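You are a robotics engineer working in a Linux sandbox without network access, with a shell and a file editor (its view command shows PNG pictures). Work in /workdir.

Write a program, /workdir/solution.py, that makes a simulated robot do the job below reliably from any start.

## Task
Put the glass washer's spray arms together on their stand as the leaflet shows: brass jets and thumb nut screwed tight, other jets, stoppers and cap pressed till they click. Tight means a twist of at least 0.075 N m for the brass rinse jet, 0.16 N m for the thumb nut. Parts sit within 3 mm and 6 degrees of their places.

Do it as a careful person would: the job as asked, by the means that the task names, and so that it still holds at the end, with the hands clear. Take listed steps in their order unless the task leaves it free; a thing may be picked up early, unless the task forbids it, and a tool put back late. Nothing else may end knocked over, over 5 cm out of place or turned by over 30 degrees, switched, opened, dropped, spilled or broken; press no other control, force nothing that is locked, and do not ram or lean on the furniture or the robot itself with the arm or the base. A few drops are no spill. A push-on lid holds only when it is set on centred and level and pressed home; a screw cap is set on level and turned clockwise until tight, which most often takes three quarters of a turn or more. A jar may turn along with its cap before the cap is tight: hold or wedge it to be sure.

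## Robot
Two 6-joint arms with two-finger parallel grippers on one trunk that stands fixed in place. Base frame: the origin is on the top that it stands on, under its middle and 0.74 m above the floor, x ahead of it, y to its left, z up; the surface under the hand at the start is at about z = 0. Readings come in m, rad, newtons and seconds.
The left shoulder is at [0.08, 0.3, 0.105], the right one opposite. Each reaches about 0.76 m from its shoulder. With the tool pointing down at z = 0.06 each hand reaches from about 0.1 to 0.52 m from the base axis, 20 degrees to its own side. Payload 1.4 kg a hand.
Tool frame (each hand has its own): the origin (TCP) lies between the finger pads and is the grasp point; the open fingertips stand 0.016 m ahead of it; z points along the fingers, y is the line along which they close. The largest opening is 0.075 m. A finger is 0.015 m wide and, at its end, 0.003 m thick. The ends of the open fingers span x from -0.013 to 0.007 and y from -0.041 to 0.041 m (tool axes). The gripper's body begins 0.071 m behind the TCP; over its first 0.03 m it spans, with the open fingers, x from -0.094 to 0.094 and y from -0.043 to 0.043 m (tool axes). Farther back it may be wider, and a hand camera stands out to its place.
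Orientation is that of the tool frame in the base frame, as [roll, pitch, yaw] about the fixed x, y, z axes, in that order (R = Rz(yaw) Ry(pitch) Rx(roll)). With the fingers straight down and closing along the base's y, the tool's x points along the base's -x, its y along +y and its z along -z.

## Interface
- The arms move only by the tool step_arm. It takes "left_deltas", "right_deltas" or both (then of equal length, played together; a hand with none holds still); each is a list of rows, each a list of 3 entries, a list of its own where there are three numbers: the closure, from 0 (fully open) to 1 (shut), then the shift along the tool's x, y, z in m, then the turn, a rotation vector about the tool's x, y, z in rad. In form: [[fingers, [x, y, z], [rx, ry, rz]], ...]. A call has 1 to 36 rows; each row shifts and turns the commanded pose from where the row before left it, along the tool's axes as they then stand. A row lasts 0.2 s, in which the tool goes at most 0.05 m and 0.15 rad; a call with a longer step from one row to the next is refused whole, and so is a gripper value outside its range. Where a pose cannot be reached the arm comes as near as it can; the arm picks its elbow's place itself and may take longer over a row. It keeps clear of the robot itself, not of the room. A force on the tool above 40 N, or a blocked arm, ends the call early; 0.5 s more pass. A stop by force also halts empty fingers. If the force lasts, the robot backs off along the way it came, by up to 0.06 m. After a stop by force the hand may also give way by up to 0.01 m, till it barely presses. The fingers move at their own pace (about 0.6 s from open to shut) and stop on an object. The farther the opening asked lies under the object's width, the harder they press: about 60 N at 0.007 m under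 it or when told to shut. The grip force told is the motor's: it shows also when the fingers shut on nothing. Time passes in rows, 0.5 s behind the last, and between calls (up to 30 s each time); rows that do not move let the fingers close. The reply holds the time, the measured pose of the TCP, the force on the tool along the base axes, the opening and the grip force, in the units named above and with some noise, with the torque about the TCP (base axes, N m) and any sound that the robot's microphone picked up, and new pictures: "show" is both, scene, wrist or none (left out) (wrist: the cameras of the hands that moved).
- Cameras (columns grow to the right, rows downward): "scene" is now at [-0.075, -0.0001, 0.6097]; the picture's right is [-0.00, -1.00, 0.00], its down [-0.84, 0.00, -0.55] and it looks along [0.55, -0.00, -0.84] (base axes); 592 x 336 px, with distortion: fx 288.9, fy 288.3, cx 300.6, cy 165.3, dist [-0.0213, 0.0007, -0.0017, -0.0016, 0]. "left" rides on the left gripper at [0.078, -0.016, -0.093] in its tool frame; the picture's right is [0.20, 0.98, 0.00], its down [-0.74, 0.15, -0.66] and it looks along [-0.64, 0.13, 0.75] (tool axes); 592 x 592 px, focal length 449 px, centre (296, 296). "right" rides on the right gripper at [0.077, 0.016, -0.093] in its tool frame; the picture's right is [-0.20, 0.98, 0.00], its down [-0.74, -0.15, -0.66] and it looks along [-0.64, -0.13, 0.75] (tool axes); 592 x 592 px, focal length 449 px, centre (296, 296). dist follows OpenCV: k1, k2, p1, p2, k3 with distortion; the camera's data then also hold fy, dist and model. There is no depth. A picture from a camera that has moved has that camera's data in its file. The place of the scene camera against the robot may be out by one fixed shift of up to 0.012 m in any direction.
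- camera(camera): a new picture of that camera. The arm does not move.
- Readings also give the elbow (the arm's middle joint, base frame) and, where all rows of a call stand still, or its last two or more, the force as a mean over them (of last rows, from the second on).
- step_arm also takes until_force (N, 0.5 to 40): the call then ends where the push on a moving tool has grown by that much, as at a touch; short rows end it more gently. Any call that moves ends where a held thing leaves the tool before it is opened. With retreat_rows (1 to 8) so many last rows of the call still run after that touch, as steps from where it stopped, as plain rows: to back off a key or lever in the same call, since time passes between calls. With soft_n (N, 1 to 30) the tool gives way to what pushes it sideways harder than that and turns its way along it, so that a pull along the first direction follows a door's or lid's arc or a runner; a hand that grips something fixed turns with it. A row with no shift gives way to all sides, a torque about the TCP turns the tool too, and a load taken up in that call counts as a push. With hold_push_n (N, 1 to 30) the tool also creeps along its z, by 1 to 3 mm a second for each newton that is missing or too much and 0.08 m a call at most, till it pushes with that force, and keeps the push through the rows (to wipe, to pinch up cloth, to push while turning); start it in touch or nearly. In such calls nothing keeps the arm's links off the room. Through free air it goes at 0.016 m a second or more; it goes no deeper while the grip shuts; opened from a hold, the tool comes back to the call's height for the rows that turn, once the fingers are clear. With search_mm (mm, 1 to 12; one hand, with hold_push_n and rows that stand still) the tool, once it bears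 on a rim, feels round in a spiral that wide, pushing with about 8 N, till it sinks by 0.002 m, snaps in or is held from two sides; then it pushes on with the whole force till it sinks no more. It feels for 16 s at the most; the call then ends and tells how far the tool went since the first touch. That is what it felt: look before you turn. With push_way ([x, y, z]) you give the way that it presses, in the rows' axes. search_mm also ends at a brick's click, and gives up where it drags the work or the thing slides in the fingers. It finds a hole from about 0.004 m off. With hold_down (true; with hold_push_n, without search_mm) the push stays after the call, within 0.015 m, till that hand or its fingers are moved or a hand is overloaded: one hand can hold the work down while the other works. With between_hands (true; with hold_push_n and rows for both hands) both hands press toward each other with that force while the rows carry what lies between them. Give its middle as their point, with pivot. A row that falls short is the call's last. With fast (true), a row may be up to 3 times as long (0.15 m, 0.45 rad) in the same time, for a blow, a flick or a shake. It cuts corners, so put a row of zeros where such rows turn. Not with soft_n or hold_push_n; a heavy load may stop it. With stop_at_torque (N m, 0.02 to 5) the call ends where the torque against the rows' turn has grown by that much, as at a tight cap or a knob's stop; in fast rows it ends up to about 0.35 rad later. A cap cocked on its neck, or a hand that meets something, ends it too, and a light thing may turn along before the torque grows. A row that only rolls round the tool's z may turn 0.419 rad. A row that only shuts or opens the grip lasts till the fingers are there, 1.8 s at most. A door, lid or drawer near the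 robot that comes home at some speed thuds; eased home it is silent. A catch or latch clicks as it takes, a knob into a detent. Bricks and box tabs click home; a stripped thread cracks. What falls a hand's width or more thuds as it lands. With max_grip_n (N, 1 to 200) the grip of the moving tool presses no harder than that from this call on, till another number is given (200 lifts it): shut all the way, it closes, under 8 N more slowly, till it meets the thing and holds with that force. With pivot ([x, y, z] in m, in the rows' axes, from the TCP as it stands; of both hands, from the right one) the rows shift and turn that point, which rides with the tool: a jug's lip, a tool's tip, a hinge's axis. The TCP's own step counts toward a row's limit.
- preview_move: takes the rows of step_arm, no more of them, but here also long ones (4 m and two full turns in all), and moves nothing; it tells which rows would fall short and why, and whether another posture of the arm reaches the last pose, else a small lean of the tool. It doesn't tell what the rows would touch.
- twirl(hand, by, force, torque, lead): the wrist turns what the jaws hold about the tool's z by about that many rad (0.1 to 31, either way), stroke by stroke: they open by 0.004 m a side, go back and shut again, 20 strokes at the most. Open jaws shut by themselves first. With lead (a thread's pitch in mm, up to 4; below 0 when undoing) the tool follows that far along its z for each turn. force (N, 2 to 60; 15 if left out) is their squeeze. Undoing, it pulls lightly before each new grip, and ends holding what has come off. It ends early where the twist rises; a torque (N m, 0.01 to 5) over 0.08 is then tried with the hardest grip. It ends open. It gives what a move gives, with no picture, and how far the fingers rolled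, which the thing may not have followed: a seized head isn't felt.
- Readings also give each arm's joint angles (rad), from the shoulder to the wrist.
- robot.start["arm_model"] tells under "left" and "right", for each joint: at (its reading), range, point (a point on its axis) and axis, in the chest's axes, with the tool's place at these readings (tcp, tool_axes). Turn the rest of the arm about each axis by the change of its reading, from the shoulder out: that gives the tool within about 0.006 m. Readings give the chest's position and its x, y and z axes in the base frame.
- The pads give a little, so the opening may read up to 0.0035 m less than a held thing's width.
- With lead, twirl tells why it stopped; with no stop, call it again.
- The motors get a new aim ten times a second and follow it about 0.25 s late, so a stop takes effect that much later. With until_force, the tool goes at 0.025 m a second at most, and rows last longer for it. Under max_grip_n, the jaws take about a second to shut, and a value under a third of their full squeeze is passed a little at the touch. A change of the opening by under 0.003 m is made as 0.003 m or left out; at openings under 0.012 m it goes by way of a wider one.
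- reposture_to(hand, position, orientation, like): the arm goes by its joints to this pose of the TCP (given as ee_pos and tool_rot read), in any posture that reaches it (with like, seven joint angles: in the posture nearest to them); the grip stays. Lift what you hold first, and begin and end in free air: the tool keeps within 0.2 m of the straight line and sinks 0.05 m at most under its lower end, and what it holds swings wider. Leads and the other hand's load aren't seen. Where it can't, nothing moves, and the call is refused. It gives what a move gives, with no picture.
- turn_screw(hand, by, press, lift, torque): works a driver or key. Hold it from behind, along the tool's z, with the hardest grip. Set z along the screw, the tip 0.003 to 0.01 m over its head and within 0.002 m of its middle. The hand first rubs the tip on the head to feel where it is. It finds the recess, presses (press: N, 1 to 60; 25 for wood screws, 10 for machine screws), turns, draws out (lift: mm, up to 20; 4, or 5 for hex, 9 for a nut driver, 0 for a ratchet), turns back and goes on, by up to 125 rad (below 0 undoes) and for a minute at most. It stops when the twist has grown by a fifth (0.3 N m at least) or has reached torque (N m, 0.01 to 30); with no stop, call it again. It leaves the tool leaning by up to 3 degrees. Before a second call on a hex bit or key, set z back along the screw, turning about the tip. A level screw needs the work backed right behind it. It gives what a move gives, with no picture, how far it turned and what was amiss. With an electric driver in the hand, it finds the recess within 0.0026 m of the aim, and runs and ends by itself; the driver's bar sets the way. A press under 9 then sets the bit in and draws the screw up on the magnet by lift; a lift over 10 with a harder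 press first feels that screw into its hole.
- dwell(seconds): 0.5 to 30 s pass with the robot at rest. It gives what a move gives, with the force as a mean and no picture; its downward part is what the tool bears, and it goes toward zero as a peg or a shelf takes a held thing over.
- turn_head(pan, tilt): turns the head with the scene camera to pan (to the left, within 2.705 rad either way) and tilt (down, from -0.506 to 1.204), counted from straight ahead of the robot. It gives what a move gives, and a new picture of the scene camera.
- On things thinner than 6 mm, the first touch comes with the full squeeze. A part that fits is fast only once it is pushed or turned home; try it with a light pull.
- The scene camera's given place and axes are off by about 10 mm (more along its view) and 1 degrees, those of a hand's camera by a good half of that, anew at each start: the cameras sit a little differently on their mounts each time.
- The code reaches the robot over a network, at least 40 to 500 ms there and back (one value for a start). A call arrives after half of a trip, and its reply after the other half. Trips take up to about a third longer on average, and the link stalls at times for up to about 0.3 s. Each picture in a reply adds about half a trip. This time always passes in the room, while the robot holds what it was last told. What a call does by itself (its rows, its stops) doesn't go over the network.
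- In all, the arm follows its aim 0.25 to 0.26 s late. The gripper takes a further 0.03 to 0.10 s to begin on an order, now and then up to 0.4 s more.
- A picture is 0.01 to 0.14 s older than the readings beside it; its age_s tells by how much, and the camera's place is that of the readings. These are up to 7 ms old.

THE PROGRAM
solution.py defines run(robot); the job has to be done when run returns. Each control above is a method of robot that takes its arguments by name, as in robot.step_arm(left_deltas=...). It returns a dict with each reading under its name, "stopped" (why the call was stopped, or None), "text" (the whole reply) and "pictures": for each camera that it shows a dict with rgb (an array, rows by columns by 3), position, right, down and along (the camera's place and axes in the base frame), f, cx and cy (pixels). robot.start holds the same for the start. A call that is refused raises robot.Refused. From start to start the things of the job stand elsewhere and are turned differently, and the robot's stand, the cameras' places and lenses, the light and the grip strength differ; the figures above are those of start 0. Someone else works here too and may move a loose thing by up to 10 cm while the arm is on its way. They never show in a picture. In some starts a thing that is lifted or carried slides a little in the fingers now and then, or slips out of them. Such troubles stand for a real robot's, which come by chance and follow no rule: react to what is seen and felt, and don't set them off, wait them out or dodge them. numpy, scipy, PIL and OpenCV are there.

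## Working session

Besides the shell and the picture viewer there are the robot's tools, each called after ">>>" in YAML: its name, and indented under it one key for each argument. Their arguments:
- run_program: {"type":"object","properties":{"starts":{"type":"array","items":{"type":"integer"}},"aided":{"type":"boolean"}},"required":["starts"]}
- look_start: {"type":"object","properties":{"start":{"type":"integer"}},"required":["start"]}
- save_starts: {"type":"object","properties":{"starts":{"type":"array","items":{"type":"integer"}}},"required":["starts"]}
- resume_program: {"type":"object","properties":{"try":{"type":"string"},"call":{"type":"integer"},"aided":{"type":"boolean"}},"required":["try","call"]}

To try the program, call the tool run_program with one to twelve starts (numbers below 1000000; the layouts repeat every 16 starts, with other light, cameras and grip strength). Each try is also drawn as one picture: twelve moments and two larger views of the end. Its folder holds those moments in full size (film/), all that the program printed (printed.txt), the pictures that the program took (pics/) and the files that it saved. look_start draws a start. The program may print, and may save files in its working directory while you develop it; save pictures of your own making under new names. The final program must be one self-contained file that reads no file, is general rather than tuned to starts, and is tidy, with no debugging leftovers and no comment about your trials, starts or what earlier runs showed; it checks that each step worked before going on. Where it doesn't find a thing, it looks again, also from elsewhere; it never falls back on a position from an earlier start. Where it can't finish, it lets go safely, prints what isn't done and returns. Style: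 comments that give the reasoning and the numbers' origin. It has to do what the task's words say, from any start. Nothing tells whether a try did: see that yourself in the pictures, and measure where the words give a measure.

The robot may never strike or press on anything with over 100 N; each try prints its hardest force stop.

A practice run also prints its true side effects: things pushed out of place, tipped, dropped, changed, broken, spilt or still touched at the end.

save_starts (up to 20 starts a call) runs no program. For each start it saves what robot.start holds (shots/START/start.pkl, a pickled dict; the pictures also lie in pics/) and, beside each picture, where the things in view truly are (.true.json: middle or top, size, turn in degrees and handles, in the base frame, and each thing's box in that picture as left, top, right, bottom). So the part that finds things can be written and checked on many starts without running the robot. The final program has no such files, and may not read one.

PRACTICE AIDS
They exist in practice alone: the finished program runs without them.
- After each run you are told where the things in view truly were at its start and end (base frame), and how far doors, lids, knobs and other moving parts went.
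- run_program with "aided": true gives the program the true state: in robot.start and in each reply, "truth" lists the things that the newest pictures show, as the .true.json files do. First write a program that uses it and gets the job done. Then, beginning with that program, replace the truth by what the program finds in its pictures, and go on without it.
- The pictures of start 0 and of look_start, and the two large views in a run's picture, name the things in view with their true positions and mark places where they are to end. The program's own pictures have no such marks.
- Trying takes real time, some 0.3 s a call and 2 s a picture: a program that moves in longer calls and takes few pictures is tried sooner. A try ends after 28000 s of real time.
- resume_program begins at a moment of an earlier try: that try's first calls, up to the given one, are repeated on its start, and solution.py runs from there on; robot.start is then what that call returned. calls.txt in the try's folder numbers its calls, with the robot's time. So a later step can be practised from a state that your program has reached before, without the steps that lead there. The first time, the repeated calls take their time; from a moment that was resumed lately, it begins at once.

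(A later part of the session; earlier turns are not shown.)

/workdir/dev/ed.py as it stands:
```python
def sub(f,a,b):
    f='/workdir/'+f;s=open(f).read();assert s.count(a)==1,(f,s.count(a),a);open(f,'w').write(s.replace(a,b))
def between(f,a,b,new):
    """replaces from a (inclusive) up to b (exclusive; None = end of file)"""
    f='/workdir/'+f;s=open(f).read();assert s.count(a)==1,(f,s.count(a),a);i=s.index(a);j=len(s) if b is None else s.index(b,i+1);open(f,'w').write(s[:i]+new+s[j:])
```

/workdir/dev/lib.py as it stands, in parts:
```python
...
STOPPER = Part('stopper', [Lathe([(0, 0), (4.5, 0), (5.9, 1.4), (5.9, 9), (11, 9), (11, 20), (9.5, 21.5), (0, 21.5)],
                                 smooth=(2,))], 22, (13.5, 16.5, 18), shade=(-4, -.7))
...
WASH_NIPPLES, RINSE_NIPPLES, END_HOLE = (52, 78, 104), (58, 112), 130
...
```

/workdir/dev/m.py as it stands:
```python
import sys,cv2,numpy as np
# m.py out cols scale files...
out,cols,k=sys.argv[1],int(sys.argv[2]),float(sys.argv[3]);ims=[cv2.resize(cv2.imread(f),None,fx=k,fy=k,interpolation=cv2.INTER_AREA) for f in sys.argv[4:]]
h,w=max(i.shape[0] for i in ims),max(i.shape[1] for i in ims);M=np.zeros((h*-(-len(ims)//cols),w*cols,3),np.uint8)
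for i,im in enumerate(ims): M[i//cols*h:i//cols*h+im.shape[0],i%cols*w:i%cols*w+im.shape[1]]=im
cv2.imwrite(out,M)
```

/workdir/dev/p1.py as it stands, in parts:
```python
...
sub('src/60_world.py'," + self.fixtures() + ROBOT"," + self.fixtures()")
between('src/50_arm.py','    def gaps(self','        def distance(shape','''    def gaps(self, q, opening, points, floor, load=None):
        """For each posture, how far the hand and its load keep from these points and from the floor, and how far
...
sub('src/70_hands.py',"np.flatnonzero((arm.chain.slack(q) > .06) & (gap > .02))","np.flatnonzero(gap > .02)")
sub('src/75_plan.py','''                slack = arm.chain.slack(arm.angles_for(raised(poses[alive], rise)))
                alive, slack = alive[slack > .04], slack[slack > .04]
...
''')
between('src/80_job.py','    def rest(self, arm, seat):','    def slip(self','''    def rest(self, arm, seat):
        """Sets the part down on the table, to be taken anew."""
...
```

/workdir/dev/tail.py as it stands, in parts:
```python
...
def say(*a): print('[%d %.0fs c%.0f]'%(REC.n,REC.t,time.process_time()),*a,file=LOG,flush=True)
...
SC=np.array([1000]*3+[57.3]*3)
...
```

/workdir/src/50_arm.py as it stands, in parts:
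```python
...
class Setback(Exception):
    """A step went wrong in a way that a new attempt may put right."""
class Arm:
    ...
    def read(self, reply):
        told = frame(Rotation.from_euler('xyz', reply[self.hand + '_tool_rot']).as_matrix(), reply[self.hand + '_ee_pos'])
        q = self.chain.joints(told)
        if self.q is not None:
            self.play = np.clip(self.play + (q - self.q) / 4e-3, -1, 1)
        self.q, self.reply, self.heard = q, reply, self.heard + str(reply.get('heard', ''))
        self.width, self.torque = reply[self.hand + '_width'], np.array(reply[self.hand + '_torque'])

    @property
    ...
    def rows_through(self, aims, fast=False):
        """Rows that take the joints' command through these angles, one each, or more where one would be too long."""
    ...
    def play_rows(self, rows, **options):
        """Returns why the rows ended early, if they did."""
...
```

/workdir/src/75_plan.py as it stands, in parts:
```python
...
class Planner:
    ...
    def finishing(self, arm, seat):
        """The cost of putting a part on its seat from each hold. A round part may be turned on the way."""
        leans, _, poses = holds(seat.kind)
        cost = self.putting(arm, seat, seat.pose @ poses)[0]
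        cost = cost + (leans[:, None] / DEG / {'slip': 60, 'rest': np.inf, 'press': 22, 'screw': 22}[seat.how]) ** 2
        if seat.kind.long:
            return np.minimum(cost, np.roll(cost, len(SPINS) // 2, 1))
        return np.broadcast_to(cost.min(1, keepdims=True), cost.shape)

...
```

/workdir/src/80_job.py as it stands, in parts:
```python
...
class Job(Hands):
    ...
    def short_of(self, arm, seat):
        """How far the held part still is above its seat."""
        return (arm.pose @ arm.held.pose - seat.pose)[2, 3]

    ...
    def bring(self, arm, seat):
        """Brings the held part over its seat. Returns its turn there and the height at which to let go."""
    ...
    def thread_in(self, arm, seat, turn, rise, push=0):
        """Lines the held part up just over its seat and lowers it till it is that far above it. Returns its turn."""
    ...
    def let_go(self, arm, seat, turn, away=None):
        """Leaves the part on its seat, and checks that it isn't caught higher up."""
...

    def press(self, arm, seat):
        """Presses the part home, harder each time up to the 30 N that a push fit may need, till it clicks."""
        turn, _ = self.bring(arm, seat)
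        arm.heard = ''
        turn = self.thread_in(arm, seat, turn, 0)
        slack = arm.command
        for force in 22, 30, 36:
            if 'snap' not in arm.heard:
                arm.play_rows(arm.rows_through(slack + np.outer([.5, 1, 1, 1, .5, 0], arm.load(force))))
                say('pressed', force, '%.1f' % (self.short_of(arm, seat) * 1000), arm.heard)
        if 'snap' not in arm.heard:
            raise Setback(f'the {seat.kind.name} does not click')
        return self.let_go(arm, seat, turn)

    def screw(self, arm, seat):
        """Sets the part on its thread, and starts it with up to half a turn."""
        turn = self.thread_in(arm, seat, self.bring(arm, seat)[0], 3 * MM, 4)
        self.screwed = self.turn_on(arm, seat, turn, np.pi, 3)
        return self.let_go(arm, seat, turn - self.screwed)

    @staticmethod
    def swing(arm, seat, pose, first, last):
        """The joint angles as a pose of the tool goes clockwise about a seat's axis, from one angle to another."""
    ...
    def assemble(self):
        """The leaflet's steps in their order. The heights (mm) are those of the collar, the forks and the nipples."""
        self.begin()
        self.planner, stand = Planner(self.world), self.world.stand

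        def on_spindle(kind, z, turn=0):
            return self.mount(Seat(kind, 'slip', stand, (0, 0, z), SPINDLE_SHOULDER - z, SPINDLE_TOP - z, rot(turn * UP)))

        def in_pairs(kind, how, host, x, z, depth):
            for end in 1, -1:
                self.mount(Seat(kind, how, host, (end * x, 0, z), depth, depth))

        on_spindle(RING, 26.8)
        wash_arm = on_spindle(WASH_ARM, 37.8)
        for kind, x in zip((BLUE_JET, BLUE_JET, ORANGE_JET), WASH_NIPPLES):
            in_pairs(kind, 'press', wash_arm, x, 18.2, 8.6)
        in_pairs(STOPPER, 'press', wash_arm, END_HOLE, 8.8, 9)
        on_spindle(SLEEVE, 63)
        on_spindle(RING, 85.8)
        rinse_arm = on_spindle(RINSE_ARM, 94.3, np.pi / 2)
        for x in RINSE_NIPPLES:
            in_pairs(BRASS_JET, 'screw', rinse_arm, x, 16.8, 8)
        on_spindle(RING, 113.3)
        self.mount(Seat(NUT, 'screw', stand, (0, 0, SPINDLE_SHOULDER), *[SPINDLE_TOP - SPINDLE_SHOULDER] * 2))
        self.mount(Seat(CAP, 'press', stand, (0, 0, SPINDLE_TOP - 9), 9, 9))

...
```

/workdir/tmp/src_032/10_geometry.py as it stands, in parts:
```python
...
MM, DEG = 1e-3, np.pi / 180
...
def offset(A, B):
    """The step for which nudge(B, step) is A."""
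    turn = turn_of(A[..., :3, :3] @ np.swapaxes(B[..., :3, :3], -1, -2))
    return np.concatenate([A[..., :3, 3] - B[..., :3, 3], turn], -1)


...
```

```bash
cd /workdir; cp -r src tmp/src_034; cat > /tmp/e.py <<'E'
exec(open('dev/ed.py').read())
f='src/80_job.py'
between(f,'    def press(self, arm, seat):','    def screw(self, arm, seat):','''    def press(self, arm, seat):
        """Presses the part home till it clicks: ever harder, but short of the 40 N at which the robot stops.

        The joints' friction and give take a share of what is commanded, so each step goes by the force read.
        """
        turn, _ = self.bring(arm, seat)
        arm.heard = ''
        turn = self.thread_in(arm, seat, turn, 0)
        slack, load, before, push = arm.command, arm.load(1), 0, 22
        start = arm.pose
        while 'snap' not in arm.heard and before + 1 < push < 55:
            trouble = arm.play_rows(arm.rows_through(slack + np.outer([(before + push) / 2, push, push], load)))
            say('pressed %d' % push, '%.1f' % (self.short_of(arm, seat) * 1000), arm.heard, arm.force, (offset(arm.pose, start) * SC).round(1))
            if trouble:
                break
            before, push = push, push + min(37 - norm(arm.force), 9)
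        arm.play_rows(arm.rows_through([(arm.command + slack) / 2, slack]))
        if 'snap' not in arm.heard:
            raise Setback(f'the {seat.kind.name} does not click')
        return self.let_go(arm, seat, turn)

''')
sub(f,"in_pairs(STOPPER, 'press', wash_arm, END_HOLE, 8.8, 9)","in_pairs(STOPPER, 'press', wash_arm, END_HOLE, 8.5, 9)")
f='src/50_arm.py'
sub(f,"        self.width, self.torque = reply[self.hand + '_width'], np.array(reply[self.hand + '_torque'])\n","        self.width, self.force, self.torque = (reply[self.hand + key] for key in ('_width', '_wrist_force', '_torque'))\n")
f='src/75_plan.py'
sub(f,"        cost = cost + (leans[:, None] / DEG / {'slip': 60, 'rest': np.inf, 'press': 22, 'screw': 22}[seat.how]) ** 2\n",
"        bearable = {'slip': 60, 'rest': np.inf, 'press': 15 if seat.kind is STOPPER else 22, 'screw': 22}[seat.how]\n        cost = cost + (leans[:, None] / DEG / bearable) ** 2\n")
E
python3 /tmp/e.py; cat dev/ed.py; cat src/10_geometry.py | sed -n 60,253p
```

```text
def sub(f,a,b):
    f='/workdir/'+f;s=open(f).read();assert s.count(a)==1,(f,s.count(a),a);open(f,'w').write(s.replace(a,b))
def between(f,a,b,new):
    """replaces from a (inclusive) up to b (exclusive; None = end of file)"""
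    f='/workdir/'+f;s=open(f).read();assert s.count(a)==1,(f,s.count(a),a);i=s.index(a);j=len(s) if b is None else s.index(b,i+1);open(f,'w').write(s[:i]+new+s[j:])


def unit(v):
    return v / np.maximum(norm(v, axis=-1, keepdims=True), 1e-12)


def heading(angle):
    return np.stack([np.cos(angle), np.sin(angle), np.zeros_like(angle)], -1)


def lever(arm):
    """Turns a small shift and turn about one point into those about a point `arm` away from it."""
    L = np.eye(6)
    L[:3, 3:] = np.cross(arm, np.eye(3))
    return L


def spread(shift, turn):
    """Covariance of a pose from standard deviations in mm and degrees (one number or three each)."""
    return np.diag(np.r_[np.broadcast_to(shift, 3) * MM, np.broadcast_to(turn, 3) * DEG] ** 2)


def along(starts, spans, step):
    """Points every `step` along straight pieces, and the direction at each."""
    counts = np.maximum(1, np.round(norm(spans, axis=1) / step)).astype(int)
    piece = np.repeat(np.arange(len(counts)), counts)
    share = (np.arange(len(piece)) - (np.cumsum(counts) - counts)[piece] + .5) / counts[piece]
    return starts[piece] + share[:, None] * spans[piece], unit(spans)[piece]


class Lathe:
    """A turned shape: its closed (radius, height) profile in mm, going out, up and in again.

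    The circles at the corners listed in `smooth` show in a picture only as part of the silhouette.
    """

    def __init__(self, profile, at=(0, 0, 0), smooth=()):
        self.profile, self.at, self.smooth = np.array(profile, float) * MM, np.array(at, float) * MM, smooth
        self.spans = np.roll(self.profile, -1, 0) - self.profile
        self.normals = unit(self.spans[:, ::-1] * [1, -1])
        self.off_axis = 2 * self.profile[:, 0] + self.spans[:, 0] > 0
        ring = heading(np.arange(12) * 30 * DEG)
        self.corners = np.vstack([r * ring + z * UP for r, z in self.profile]) + self.at

    def edges(self, eye, step):
        eye = eye - self.at
        points, ways = [], []
        for i, (r, z) in enumerate(self.profile):
            if r > 0:
                out = heading(np.linspace(0, 2 * np.pi, max(10, int(2 * np.pi * r / step)), endpoint=False))
                a, b = (nr * (out @ eye - r) + nz * (eye[2] - z) > 0 for nr, nz in self.normals[[i - 1, i]])
                out = out[a ^ b if i in self.smooth else a | b]
                points.append(r * out + z * UP)
                ways.append(out[:, [1, 0, 2]] * [-1, 1, 0])
            nr, nz = self.normals[i]
            grazing = (r - nz / nr * (eye[2] - z)) / max(np.hypot(*eye[:2]), 1e-9) if nr > .05 else 1
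            if abs(grazing) < 1:
                p, d = along(self.profile[[i]], self.spans[[i]], step)
                for out in heading(np.arctan2(eye[1], eye[0]) + np.arccos(grazing) * np.array([1, -1])):
                    points.append(p @ [out, UP])
                    ways.append(d @ [out, UP])
        return np.vstack(points) + self.at, np.vstack(ways)

    def hides(self, points, rays):
        """Whether each ray meets one of the cones that make up the surface."""
        o, v = (points - self.at).T[:, :, None], rays.T[:, :, None]
        (r, z), (dr, dz) = self.profile[self.off_axis].T, self.spans[self.off_axis].T
        dz = np.where(np.abs(dz) < 1e-6, 1e-6, dz)
        r0, rv = r + dr / dz * (o[2] - z), dr / dz * v[2]
        a, b = v[0] ** 2 + v[1] ** 2 - rv ** 2, o[0] * v[0] + o[1] * v[1] - r0 * rv
        disc = b * b - a * (o[0] ** 2 + o[1] ** 2 - r0 ** 2)
        t = (np.sqrt(np.maximum(disc, 0)) * [[[1]], [[-1]]] - b) / a
        share = (o[2] + t * v[2] - z) / dz
        return ((disc > 0) & (t > .6 * MM) & (share >= 0) & (share <= 1)).any((0, 2))

    def dots(self, step):
        return np.vstack([r * heading(np.linspace(0, 2 * np.pi, int(7 * r / step) + 2)[1:]) + z * UP
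                          for r, z in along(self.profile, self.spans, step / 2)[0]]) + self.at


class Block:
    """The convex hull of corners given in mm. Of a plain one only the silhouette shows."""

    def __init__(self, corners, plain=False):
        hull = ConvexHull(np.array(corners, float) * MM)
        planes, self.corners = hull.equations, hull.points[hull.vertices]
        ribs = np.array([(*np.delete(face, k), i, j) for i, face in enumerate(hull.simplices)
                         for k, j in enumerate(hull.neighbors[i]) if j > i and planes[i, :3] @ planes[j, :3] < .9999])
        self.starts = hull.points[ribs[:, 0]]
        self.spans = hull.points[ribs[:, 1]] - self.starts
        self.sides = planes[ribs[:, 2:]]
        self.smooth = plain | (self.sides[:, :, :3].prod(1).sum(1) > .8)
        self.planes, self.faces = np.unique(planes.round(6), axis=0), hull.points[hull.simplices]

    def edges(self, eye, step):
        a, b = (self.sides @ np.r_[eye, 1] > 0).T
        shown = np.where(self.smooth, a ^ b, a | b)
        return along(self.starts[shown], self.spans[shown], step)

    def hides(self, points, rays):
        rate = rays @ self.planes[:, :3].T + 1e-12
        t = -(points @ self.planes[:, :3].T + self.planes[:, 3] + .1 * MM) / rate
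        return np.where(rate > 0, t, np.inf).min(1) > np.maximum(np.where(rate < 0, t, -np.inf).max(1), 0)

    def dots(self, step):
        a, b, c = self.faces.transpose(1, 0, 2)
        faces = np.repeat(self.faces, (norm(np.cross(b - a, c - a), axis=1) / step ** 2 / 3).astype(int), 0)
        inner = np.einsum('nk,nki->ni', np.random.default_rng(0).dirichlet([1, 1, 1], len(faces)), faces)
        return np.vstack([self.corners, along(self.starts, self.spans, step)[0], inner])


class Wire:
    """A line through points given in mm."""

    def __init__(self, corners):
        self.corners = np.array(corners, float) * MM

    def edges(self, eye, step):
        return along(self.corners[:-1], np.diff(self.corners, axis=0), step)

    def hides(self, points, rays):
        return np.zeros(len(points), bool)

    def dots(self, step):
        return self.edges(None, step)[0]


def box(xs, ys, zs, plain=False):
    return Block(list(itertools.product(xs, ys, zs)), plain)


def tube(radius, low, high, bore=0, at=(0, 0, 0)):
    return Lathe([(bore, low), (radius, low), (radius, high), (bore, high)], at)


class Body:
    """Several shapes as one. `dots` are points about `step` apart on its surface, `few_dots` some of them."""

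    ribs = 0  # by how much the true outline waves about that of the shapes

    def __init__(self, shapes, step=3.5 * MM):
        self.shapes, self.corners = shapes, np.vstack([shape.corners for shape in shapes])
        self.middles = np.array([shape.corners.mean(0) for shape in shapes])
        self.radii = np.array([norm(shape.corners - m, axis=1).max() for shape, m in zip(shapes, self.middles)])
        self.middle = (self.corners.min(0) + self.corners.max(0)) / 2
        self.radius = norm(self.corners - self.middle, axis=1).max()
        self.long = bool(self.radius > .05)
        dots = np.vstack([shape.dots(step) for shape in shapes])
        self.dots, self.few_dots = (dots[np.unique((dots / cell).round(), axis=0, return_index=True)[1]]
                                    for cell in (step, 9 * MM))

    def hides(self, points, eye):
        rays, hidden = unit(eye - points), np.zeros(len(points), bool)
        apart = self.middles[:, None] - points
        near = (apart ** 2).sum(2) - np.maximum((apart * rays).sum(2), 0) ** 2 < self.radii[:, None] ** 2
        for shape, some in zip(self.shapes, near):
            if some.any():
                hidden[some] |= shape.hides(points[some], rays[some])
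        return hidden

    def outline(self, eye, step):
        """Points on the edges that can be seen from `eye`, and the edge's direction at each."""
        points, ways = map(np.vstack, zip(*(shape.edges(eye, step) for shape in self.shapes)))
        seen = ~self.hides(points, eye)
        return points[seen], ways[seen]


class Thing:
    """A body at a pose. `score` is how well it fitted in the closest picture so far, at `scale` pixels a metre."""

    def __init__(self, kind, pose):
        self.kind, self.pose, self.score, self.scale = kind, pose, 0, 0

    @property
    def middle(self):
        return apply(self.pose, self.kind.middle)

    @property
    def dots(self):
        return apply(self.pose, self.kind.dots)

    @property
    def flipped(self):
        """Its pose if it lay in the same place end for end."""
        return self.pose @ frame(rot(np.pi * EY), 2 * self.kind.middle)

    def correct(self, change):
        self.pose = nudge(self.pose, change)

    def hides(self, points, eye):
        back = inv(self.pose)
        return self.kind.hides(apply(back, points), apply(back, eye))
```

```bash
cd /workdir; ls -t tmp/*.png | head -30; ls runs | head -80 | tr '\n' ' '
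```

```text
tmp/a.png
tmp/aW.png
tmp/aR.png
tmp/m1.png
tmp/g_none.png
tmp/g_true.png
tmp/g_wrong.png
tmp/g_ghost.png
tmp/m2.png
tmp/s8.png
tmp/s3.png
tmp/s0.png
tmp/s6.png
tmp/s15.png
tmp/s5.png
tmp/s14.png
tmp/s4.png
tmp/s9.png
tmp/s2.png
tmp/m4.png
tmp/m3.png
002_start1 003_start0 004_start0 005_start0 006_start0 007_start0 008_start0 008_start1 009_start0 009_start1 009_start10 009_start11 009_start2 009_start3 009_start4 009_start5 009_start6 009_start7 009_start8 009_start9 010_start14 010_start15 010_start2 010_start3 010_start4 010_start5 010_start8 010_start9 011_start0 011_start3 011_start6 011_start8 012_start0 012_start8 013_start0 013_start1 013_start2 014_start0 015_start0 016_start0 017_start0 018_start0 018_start1 019_start0 020_start0 021_start0 022_start0 023_start0 024_start0 025_start0 026_start0 027_start0 027_start3 027_start4 027_start8 028_start0 029_start3 030_start3 030_start6 030_start8 030_start9 031_start3 031_start4 031_start6 031_start9 032_start3 032_start4 032_start6 032_start8 034_start101 034_start102 034_start97 034_start98 
```

View /workdir/tmp/a.png

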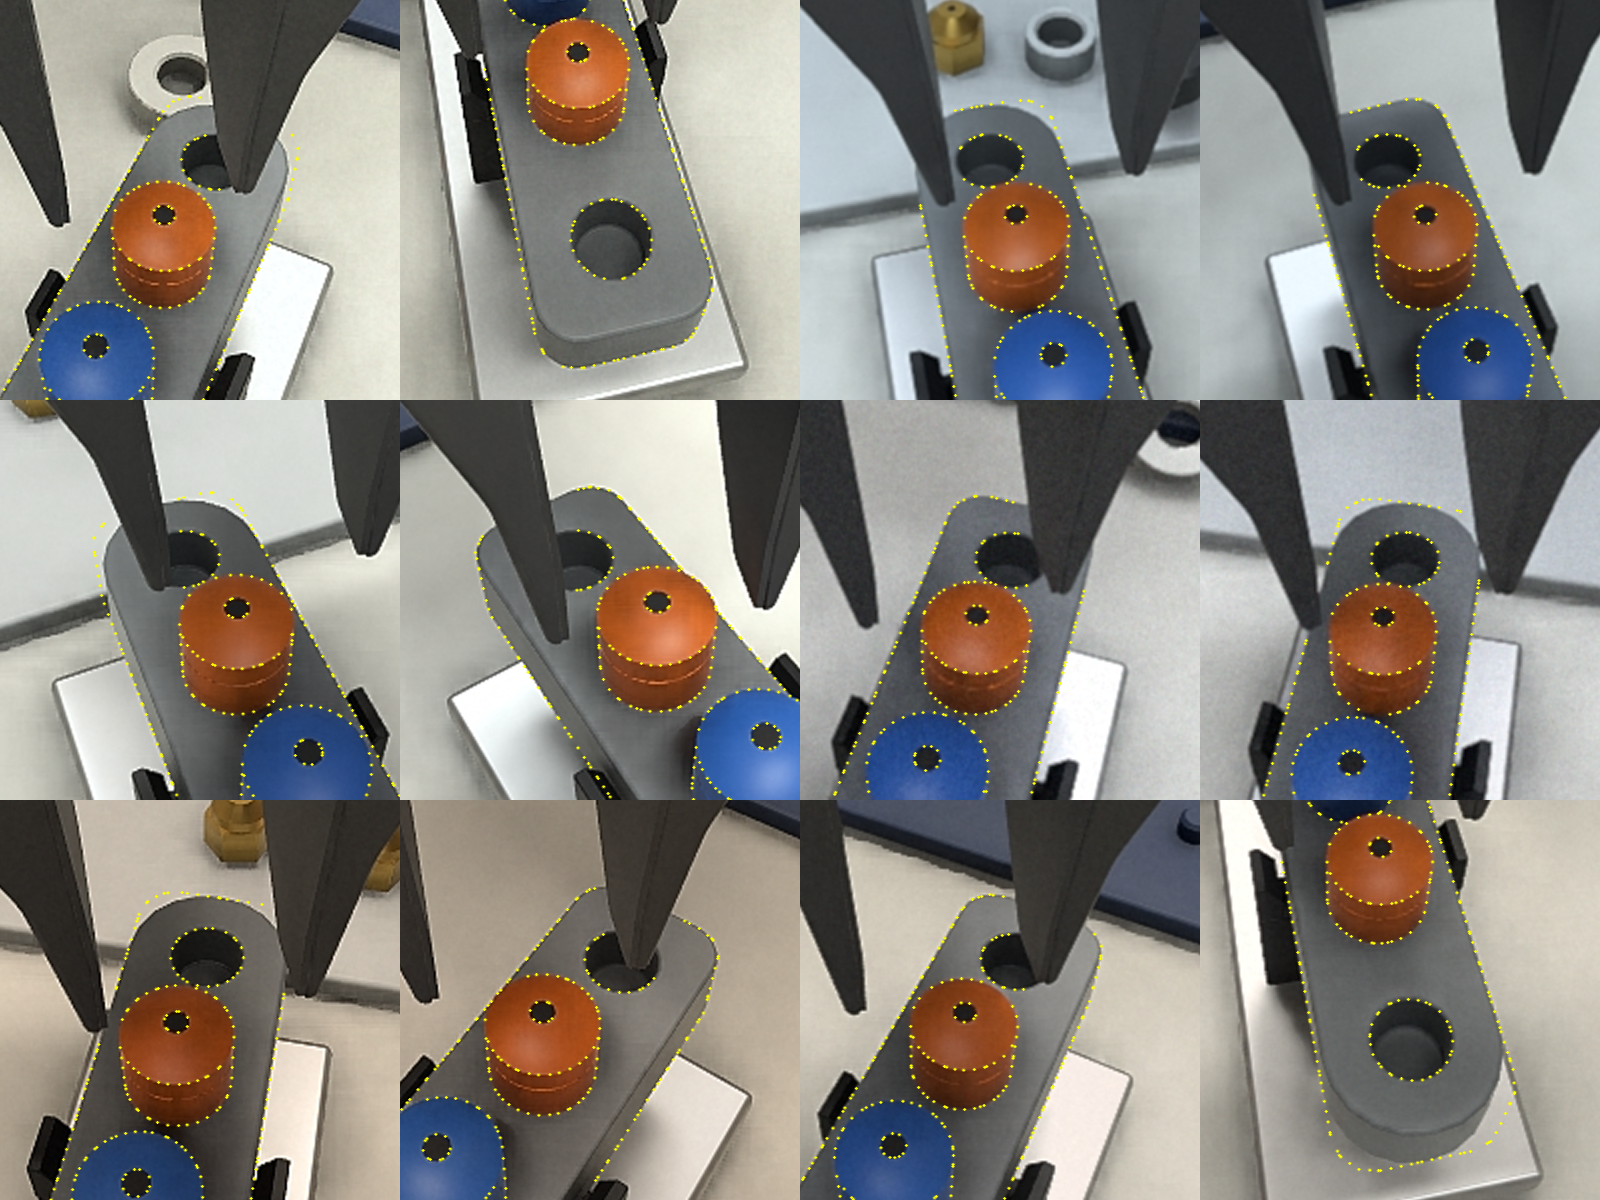

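```bash
cd /workdir; for r in 002_start1 003_start0 004_start0 005_start0; do echo $r; ls runs/$r/pics | grep png | tr '\n' ' '; echo; done; ls tmp | grep -i leaf
```

```text
002_start1
000_left.png 000_right.png 000_scene.png 
003_start0
000_left.png 000_right.png 000_scene.png 
004_start0
000_left.png 000_right.png 000_scene.png 002_right.png 003_right.png 005_right.png 006_right.png 007_right.png 009_right.png 010_right.png 011_right.png 013_right.png 014_right.png 015_scene.png 
005_start0
000_left.png 000_right.png 000_scene.png 
```

```bash
cd /workdir; ls runs/003_start0 runs/005_start0 runs/002_start1 | head -80 | tr '\n' ' '; python3 dev/m.py tmp/m1.png 5 0.5 runs/004_start0/pics/0[01][1-9]_right.png runs/004_start0/pics/010_right.png
```

```text
runs/002_start1: pics  runs/003_start0: film film.png pics printed.txt solution.py  runs/005_start0: calls.txt film film.png log.pkl pics printed.txt solution.py 
```

View /workdir/tmp/m1.png

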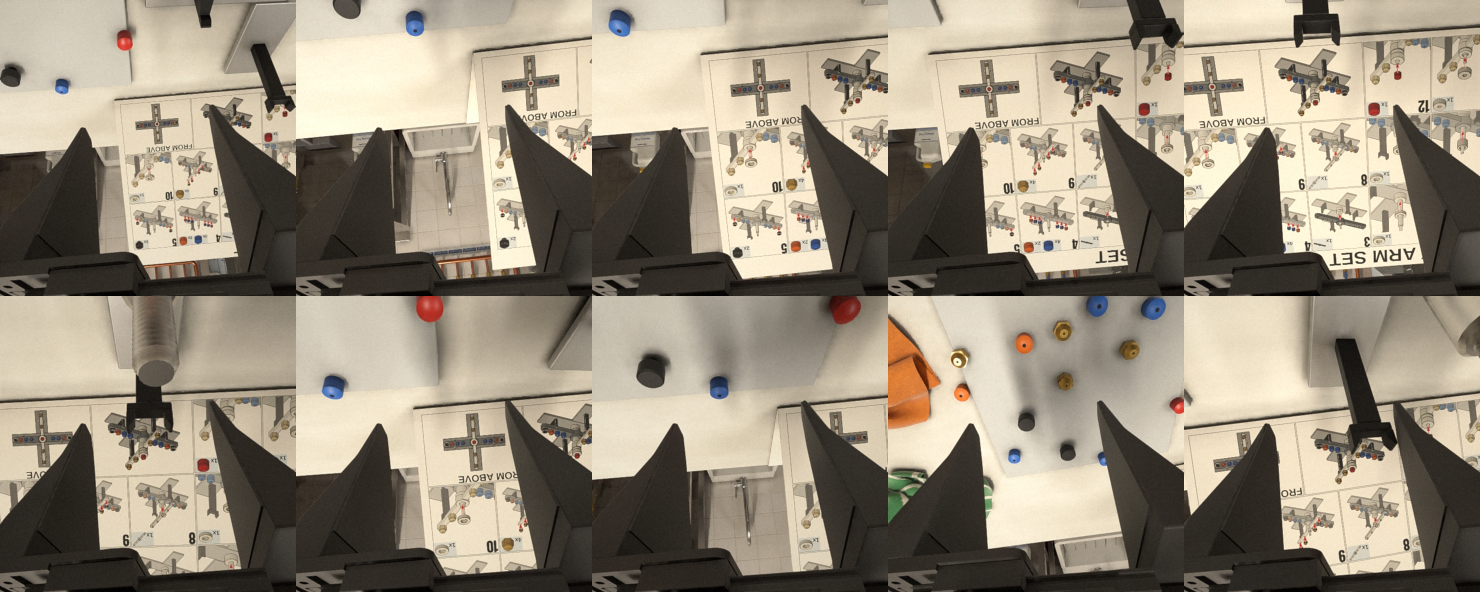

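```bash
cd /workdir; python3 - <<'E'
import cv2,numpy as np
def c(f,x0,y0,x1,y1,s=5):
    im=cv2.imread('runs/004_start0/pics/'+f)[y0:y1,x0:x1][::-1,::-1];return cv2.resize(im,None,fx=s,fy=s,interpolation=cv2.INTER_LANCZOS4)
cv2.imwrite('tmp/m1.png',np.hstack([c('005_right.png',265,100,415,250),c('007_right.png',295,380,445,530)]))
E
```

```text
(no output)
```

View /workdir/tmp/m1.png

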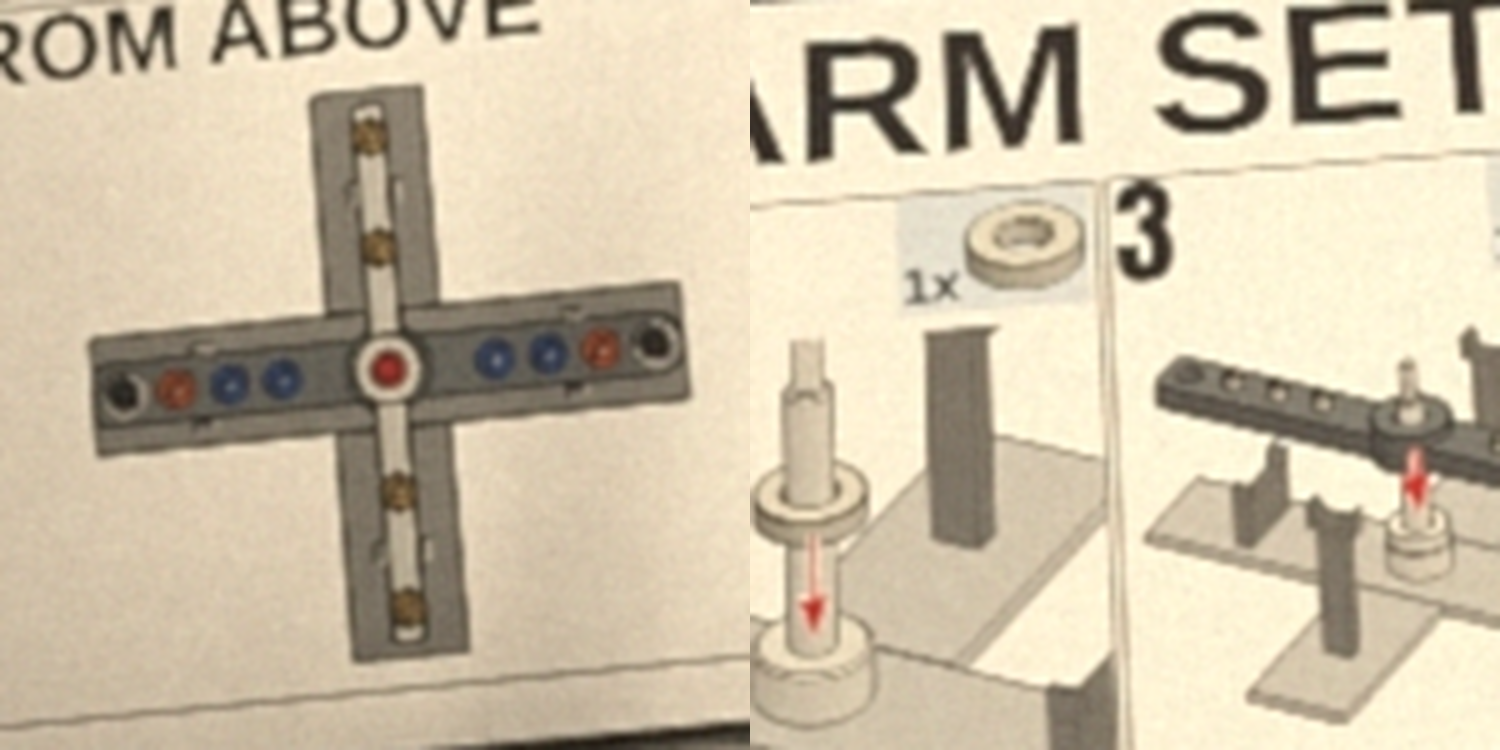

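```bash
cd /workdir; ls shots | tr '\n' ' '; python3 - <<'E'
import json,glob
f=glob.glob('shots/0/pics/*scene*.true.json')[0]
d=json.load(open(f));print(str(d)[:1500])
for s in range(16):
    f=glob.glob('shots/%d/pics/*scene*.true.json'%s)[0];d=json.load(open(f))
    th=d if isinstance(d,list) else d.get('things',d)
    out=[]
    for t in th:
        if any(k in t['name'] for k in('stand','wash arm','rinse arm')): out.append((t['name'],{k:v for k,v in t.items() if k in('middle','turn','turn_deg','yaw','top')}))
    print(s,out)
E
```

```text
0 1 10 11 12 13 14 15 2 3 4 5 6 7 8 9 900 901 902 903 904 905 906 907 908 909 910 911 912 913 914 915 916 917 918 919 {'time_s': 0.0, 'things': [{'name': 'spray arm stand', 'centre': [0.325, -0.105, 0.074], 'size': [0.29, 0.27, 0.148], 'yaw': -90.0, 'tilt': 0, 'foot_top_z': [0.0, 0.148], 'box': [282, 106, 399, 212]}, {'name': 'bearing ring', 'centre': [0.277, 0.379, 0.013], 'size': [0.032, 0.032, 0.009], 'yaw': -76.0, 'tilt': 0, 'foot_top_z': [0.008, 0.017], 'box': [132, 171, 147, 184]}, {'name': 'bearing ring', 'centre': [0.333, 0.191, 0.013], 'size': [0.032, 0.032, 0.009], 'yaw': 28.0, 'tilt': 0, 'foot_top_z': [0.008, 0.017], 'box': [214, 151, 228, 164]}, {'name': 'bearing ring', 'centre': [0.369, 0.134, 0.013], 'size': [0.032, 0.032, 0.009], 'yaw': 164.0, 'tilt': 0, 'foot_top_z': [0.008, 0.017], 'box': [239, 140, 252, 152]}, {'name': 'spacer sleeve', 'centre': [0.447, 0.262, 0.019], 'size': [0.027, 0.027, 0.022], 'yaw': -85.0, 'tilt': 0, 'foot_top_z': [0.008, 0.03], 'box': [194, 115, 207, 128]}, {'name': 'wash arm', 'centre': [0.325, 0.335, 0.032], 'size': [0.29, 0.042, 0.027], 'yaw': 0.0, 'tilt': 0, 'foot_top_z': [0.018, 0.045], 'box': [135, 112, 180, 213]}, {'name': 'rinse arm', 'centre': [0.268, 0.22, 0.021], 'size': [0.034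, 0.256, 0.025], 'yaw': 103.0, 'tilt': 0, 'foot_top_z': [0.008, 0.033], 'box': [196, 137, 213, 231]}, {'name': 'drive jet', 'centre': [0.314, -0.539, 0.009], 'size': [0.018, 0.018, 0.017], 'yaw': 84.0, 'tilt': 0, 'foot_top_z': [0.0, 0.017], 'box': [507, 159, 517, 168]}, {'name': 'wash jet', 'centre': [0.423, -0.502, 0.017], 'size': [0.018, 0.018, 0.017], 'yaw': 110.0
0 [('spray arm stand', {'yaw': -90.0}), ('wash arm', {'yaw': 0.0}), ('rinse arm', {'yaw': 103.0})]
1 [('spray arm stand', {'yaw': -90.0}), ('wash arm', {'yaw': 0.0}), ('rinse arm', {'yaw': -90.0})]
2 [('spray arm stand', {'yaw': -91.0}), ('wash arm', {'yaw': -3.0}), ('rinse arm', {'yaw': -93.0})]
3 [('spray arm stand', {'yaw': -90.0}), ('wash arm', {'yaw': 0.0}), ('rinse arm', {'yaw': -53.0})]
4 [('spray arm stand', {'yaw': -90.0}), ('wash arm', {'yaw': -1.0}), ('rinse arm', {'yaw': -91.0})]
5 [('spray arm stand', {'yaw': -90.0}), ('wash arm', {'yaw': 176.0}), ('rinse arm', {'yaw': -72.0})]
6 [('spray arm stand', {'yaw': -89.0}), ('wash arm', {'yaw': 2.0}), ('rinse arm', {'yaw': -88.0})]
7 [('spray arm stand', {'yaw': 6.0}), ('wash arm', {'yaw': 0.0}), ('rinse arm', {'yaw': -90.0})]
8 [('spray arm stand', {'yaw': 90.0}), ('wash arm', {'yaw': 0.0}), ('rinse arm', {'yaw': -90.0})]
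9 [('spray arm stand', {'yaw': -90.0}), ('wash arm', {'yaw': 1.0}), ('rinse arm', {'yaw': 54.0})]
10 [('spray arm stand', {'yaw': -90.0}), ('wash arm', {'yaw': 0.0}), ('rinse arm', {'yaw': 54.0})]
11 [('spray arm stand', {'yaw': -87.0}), ('wash arm', {'yaw': 0.0}), ('rinse arm', {'yaw': 84.0})]
12 [('spray arm stand', {'yaw': -90.0}), ('wash arm', {'yaw': 0.0}), ('rinse arm', {'yaw': -90.0})]
13 [('spray arm stand', {'yaw': -90.0}), ('wash arm', {'yaw': 0.0}), ('rinse arm', {'yaw': 69.0})]
14 [('spray arm stand', {'yaw': -90.0}), ('wash arm', {'yaw': 0.0}), ('rinse arm', {'yaw': -90.0})]
15 [('spray arm stand', {'yaw': -90.0}), ('wash arm', {'yaw': 0.0}), ('rinse arm', {'yaw': -90.0})]
```

```bash
cd /workdir; ls runs/034_start97 | grep -v -E "^v[0-9]|^ck_" | tr '\n' ' '; ls runs/034_start97/film; ls start0/pics; cat runs/034_start97/printed.txt | tail -5
```

```text
calls.txt film film.png log.pkl log.txt moves.pkl pics printed.txt solution.py 00_0s.png
01_56s.png
02_110s.png
03_195s.png
04_322s.png
05_457s.png
06_706s.png
07_923s.png
08_1146s.png
09_1411s.png
10_1651s.png
11_1982s.png
000_left.json
000_left.png
000_right.json
000_right.png
000_scene.json
000_scene.png
All parts are in place, clicked in or screwed tight.
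```

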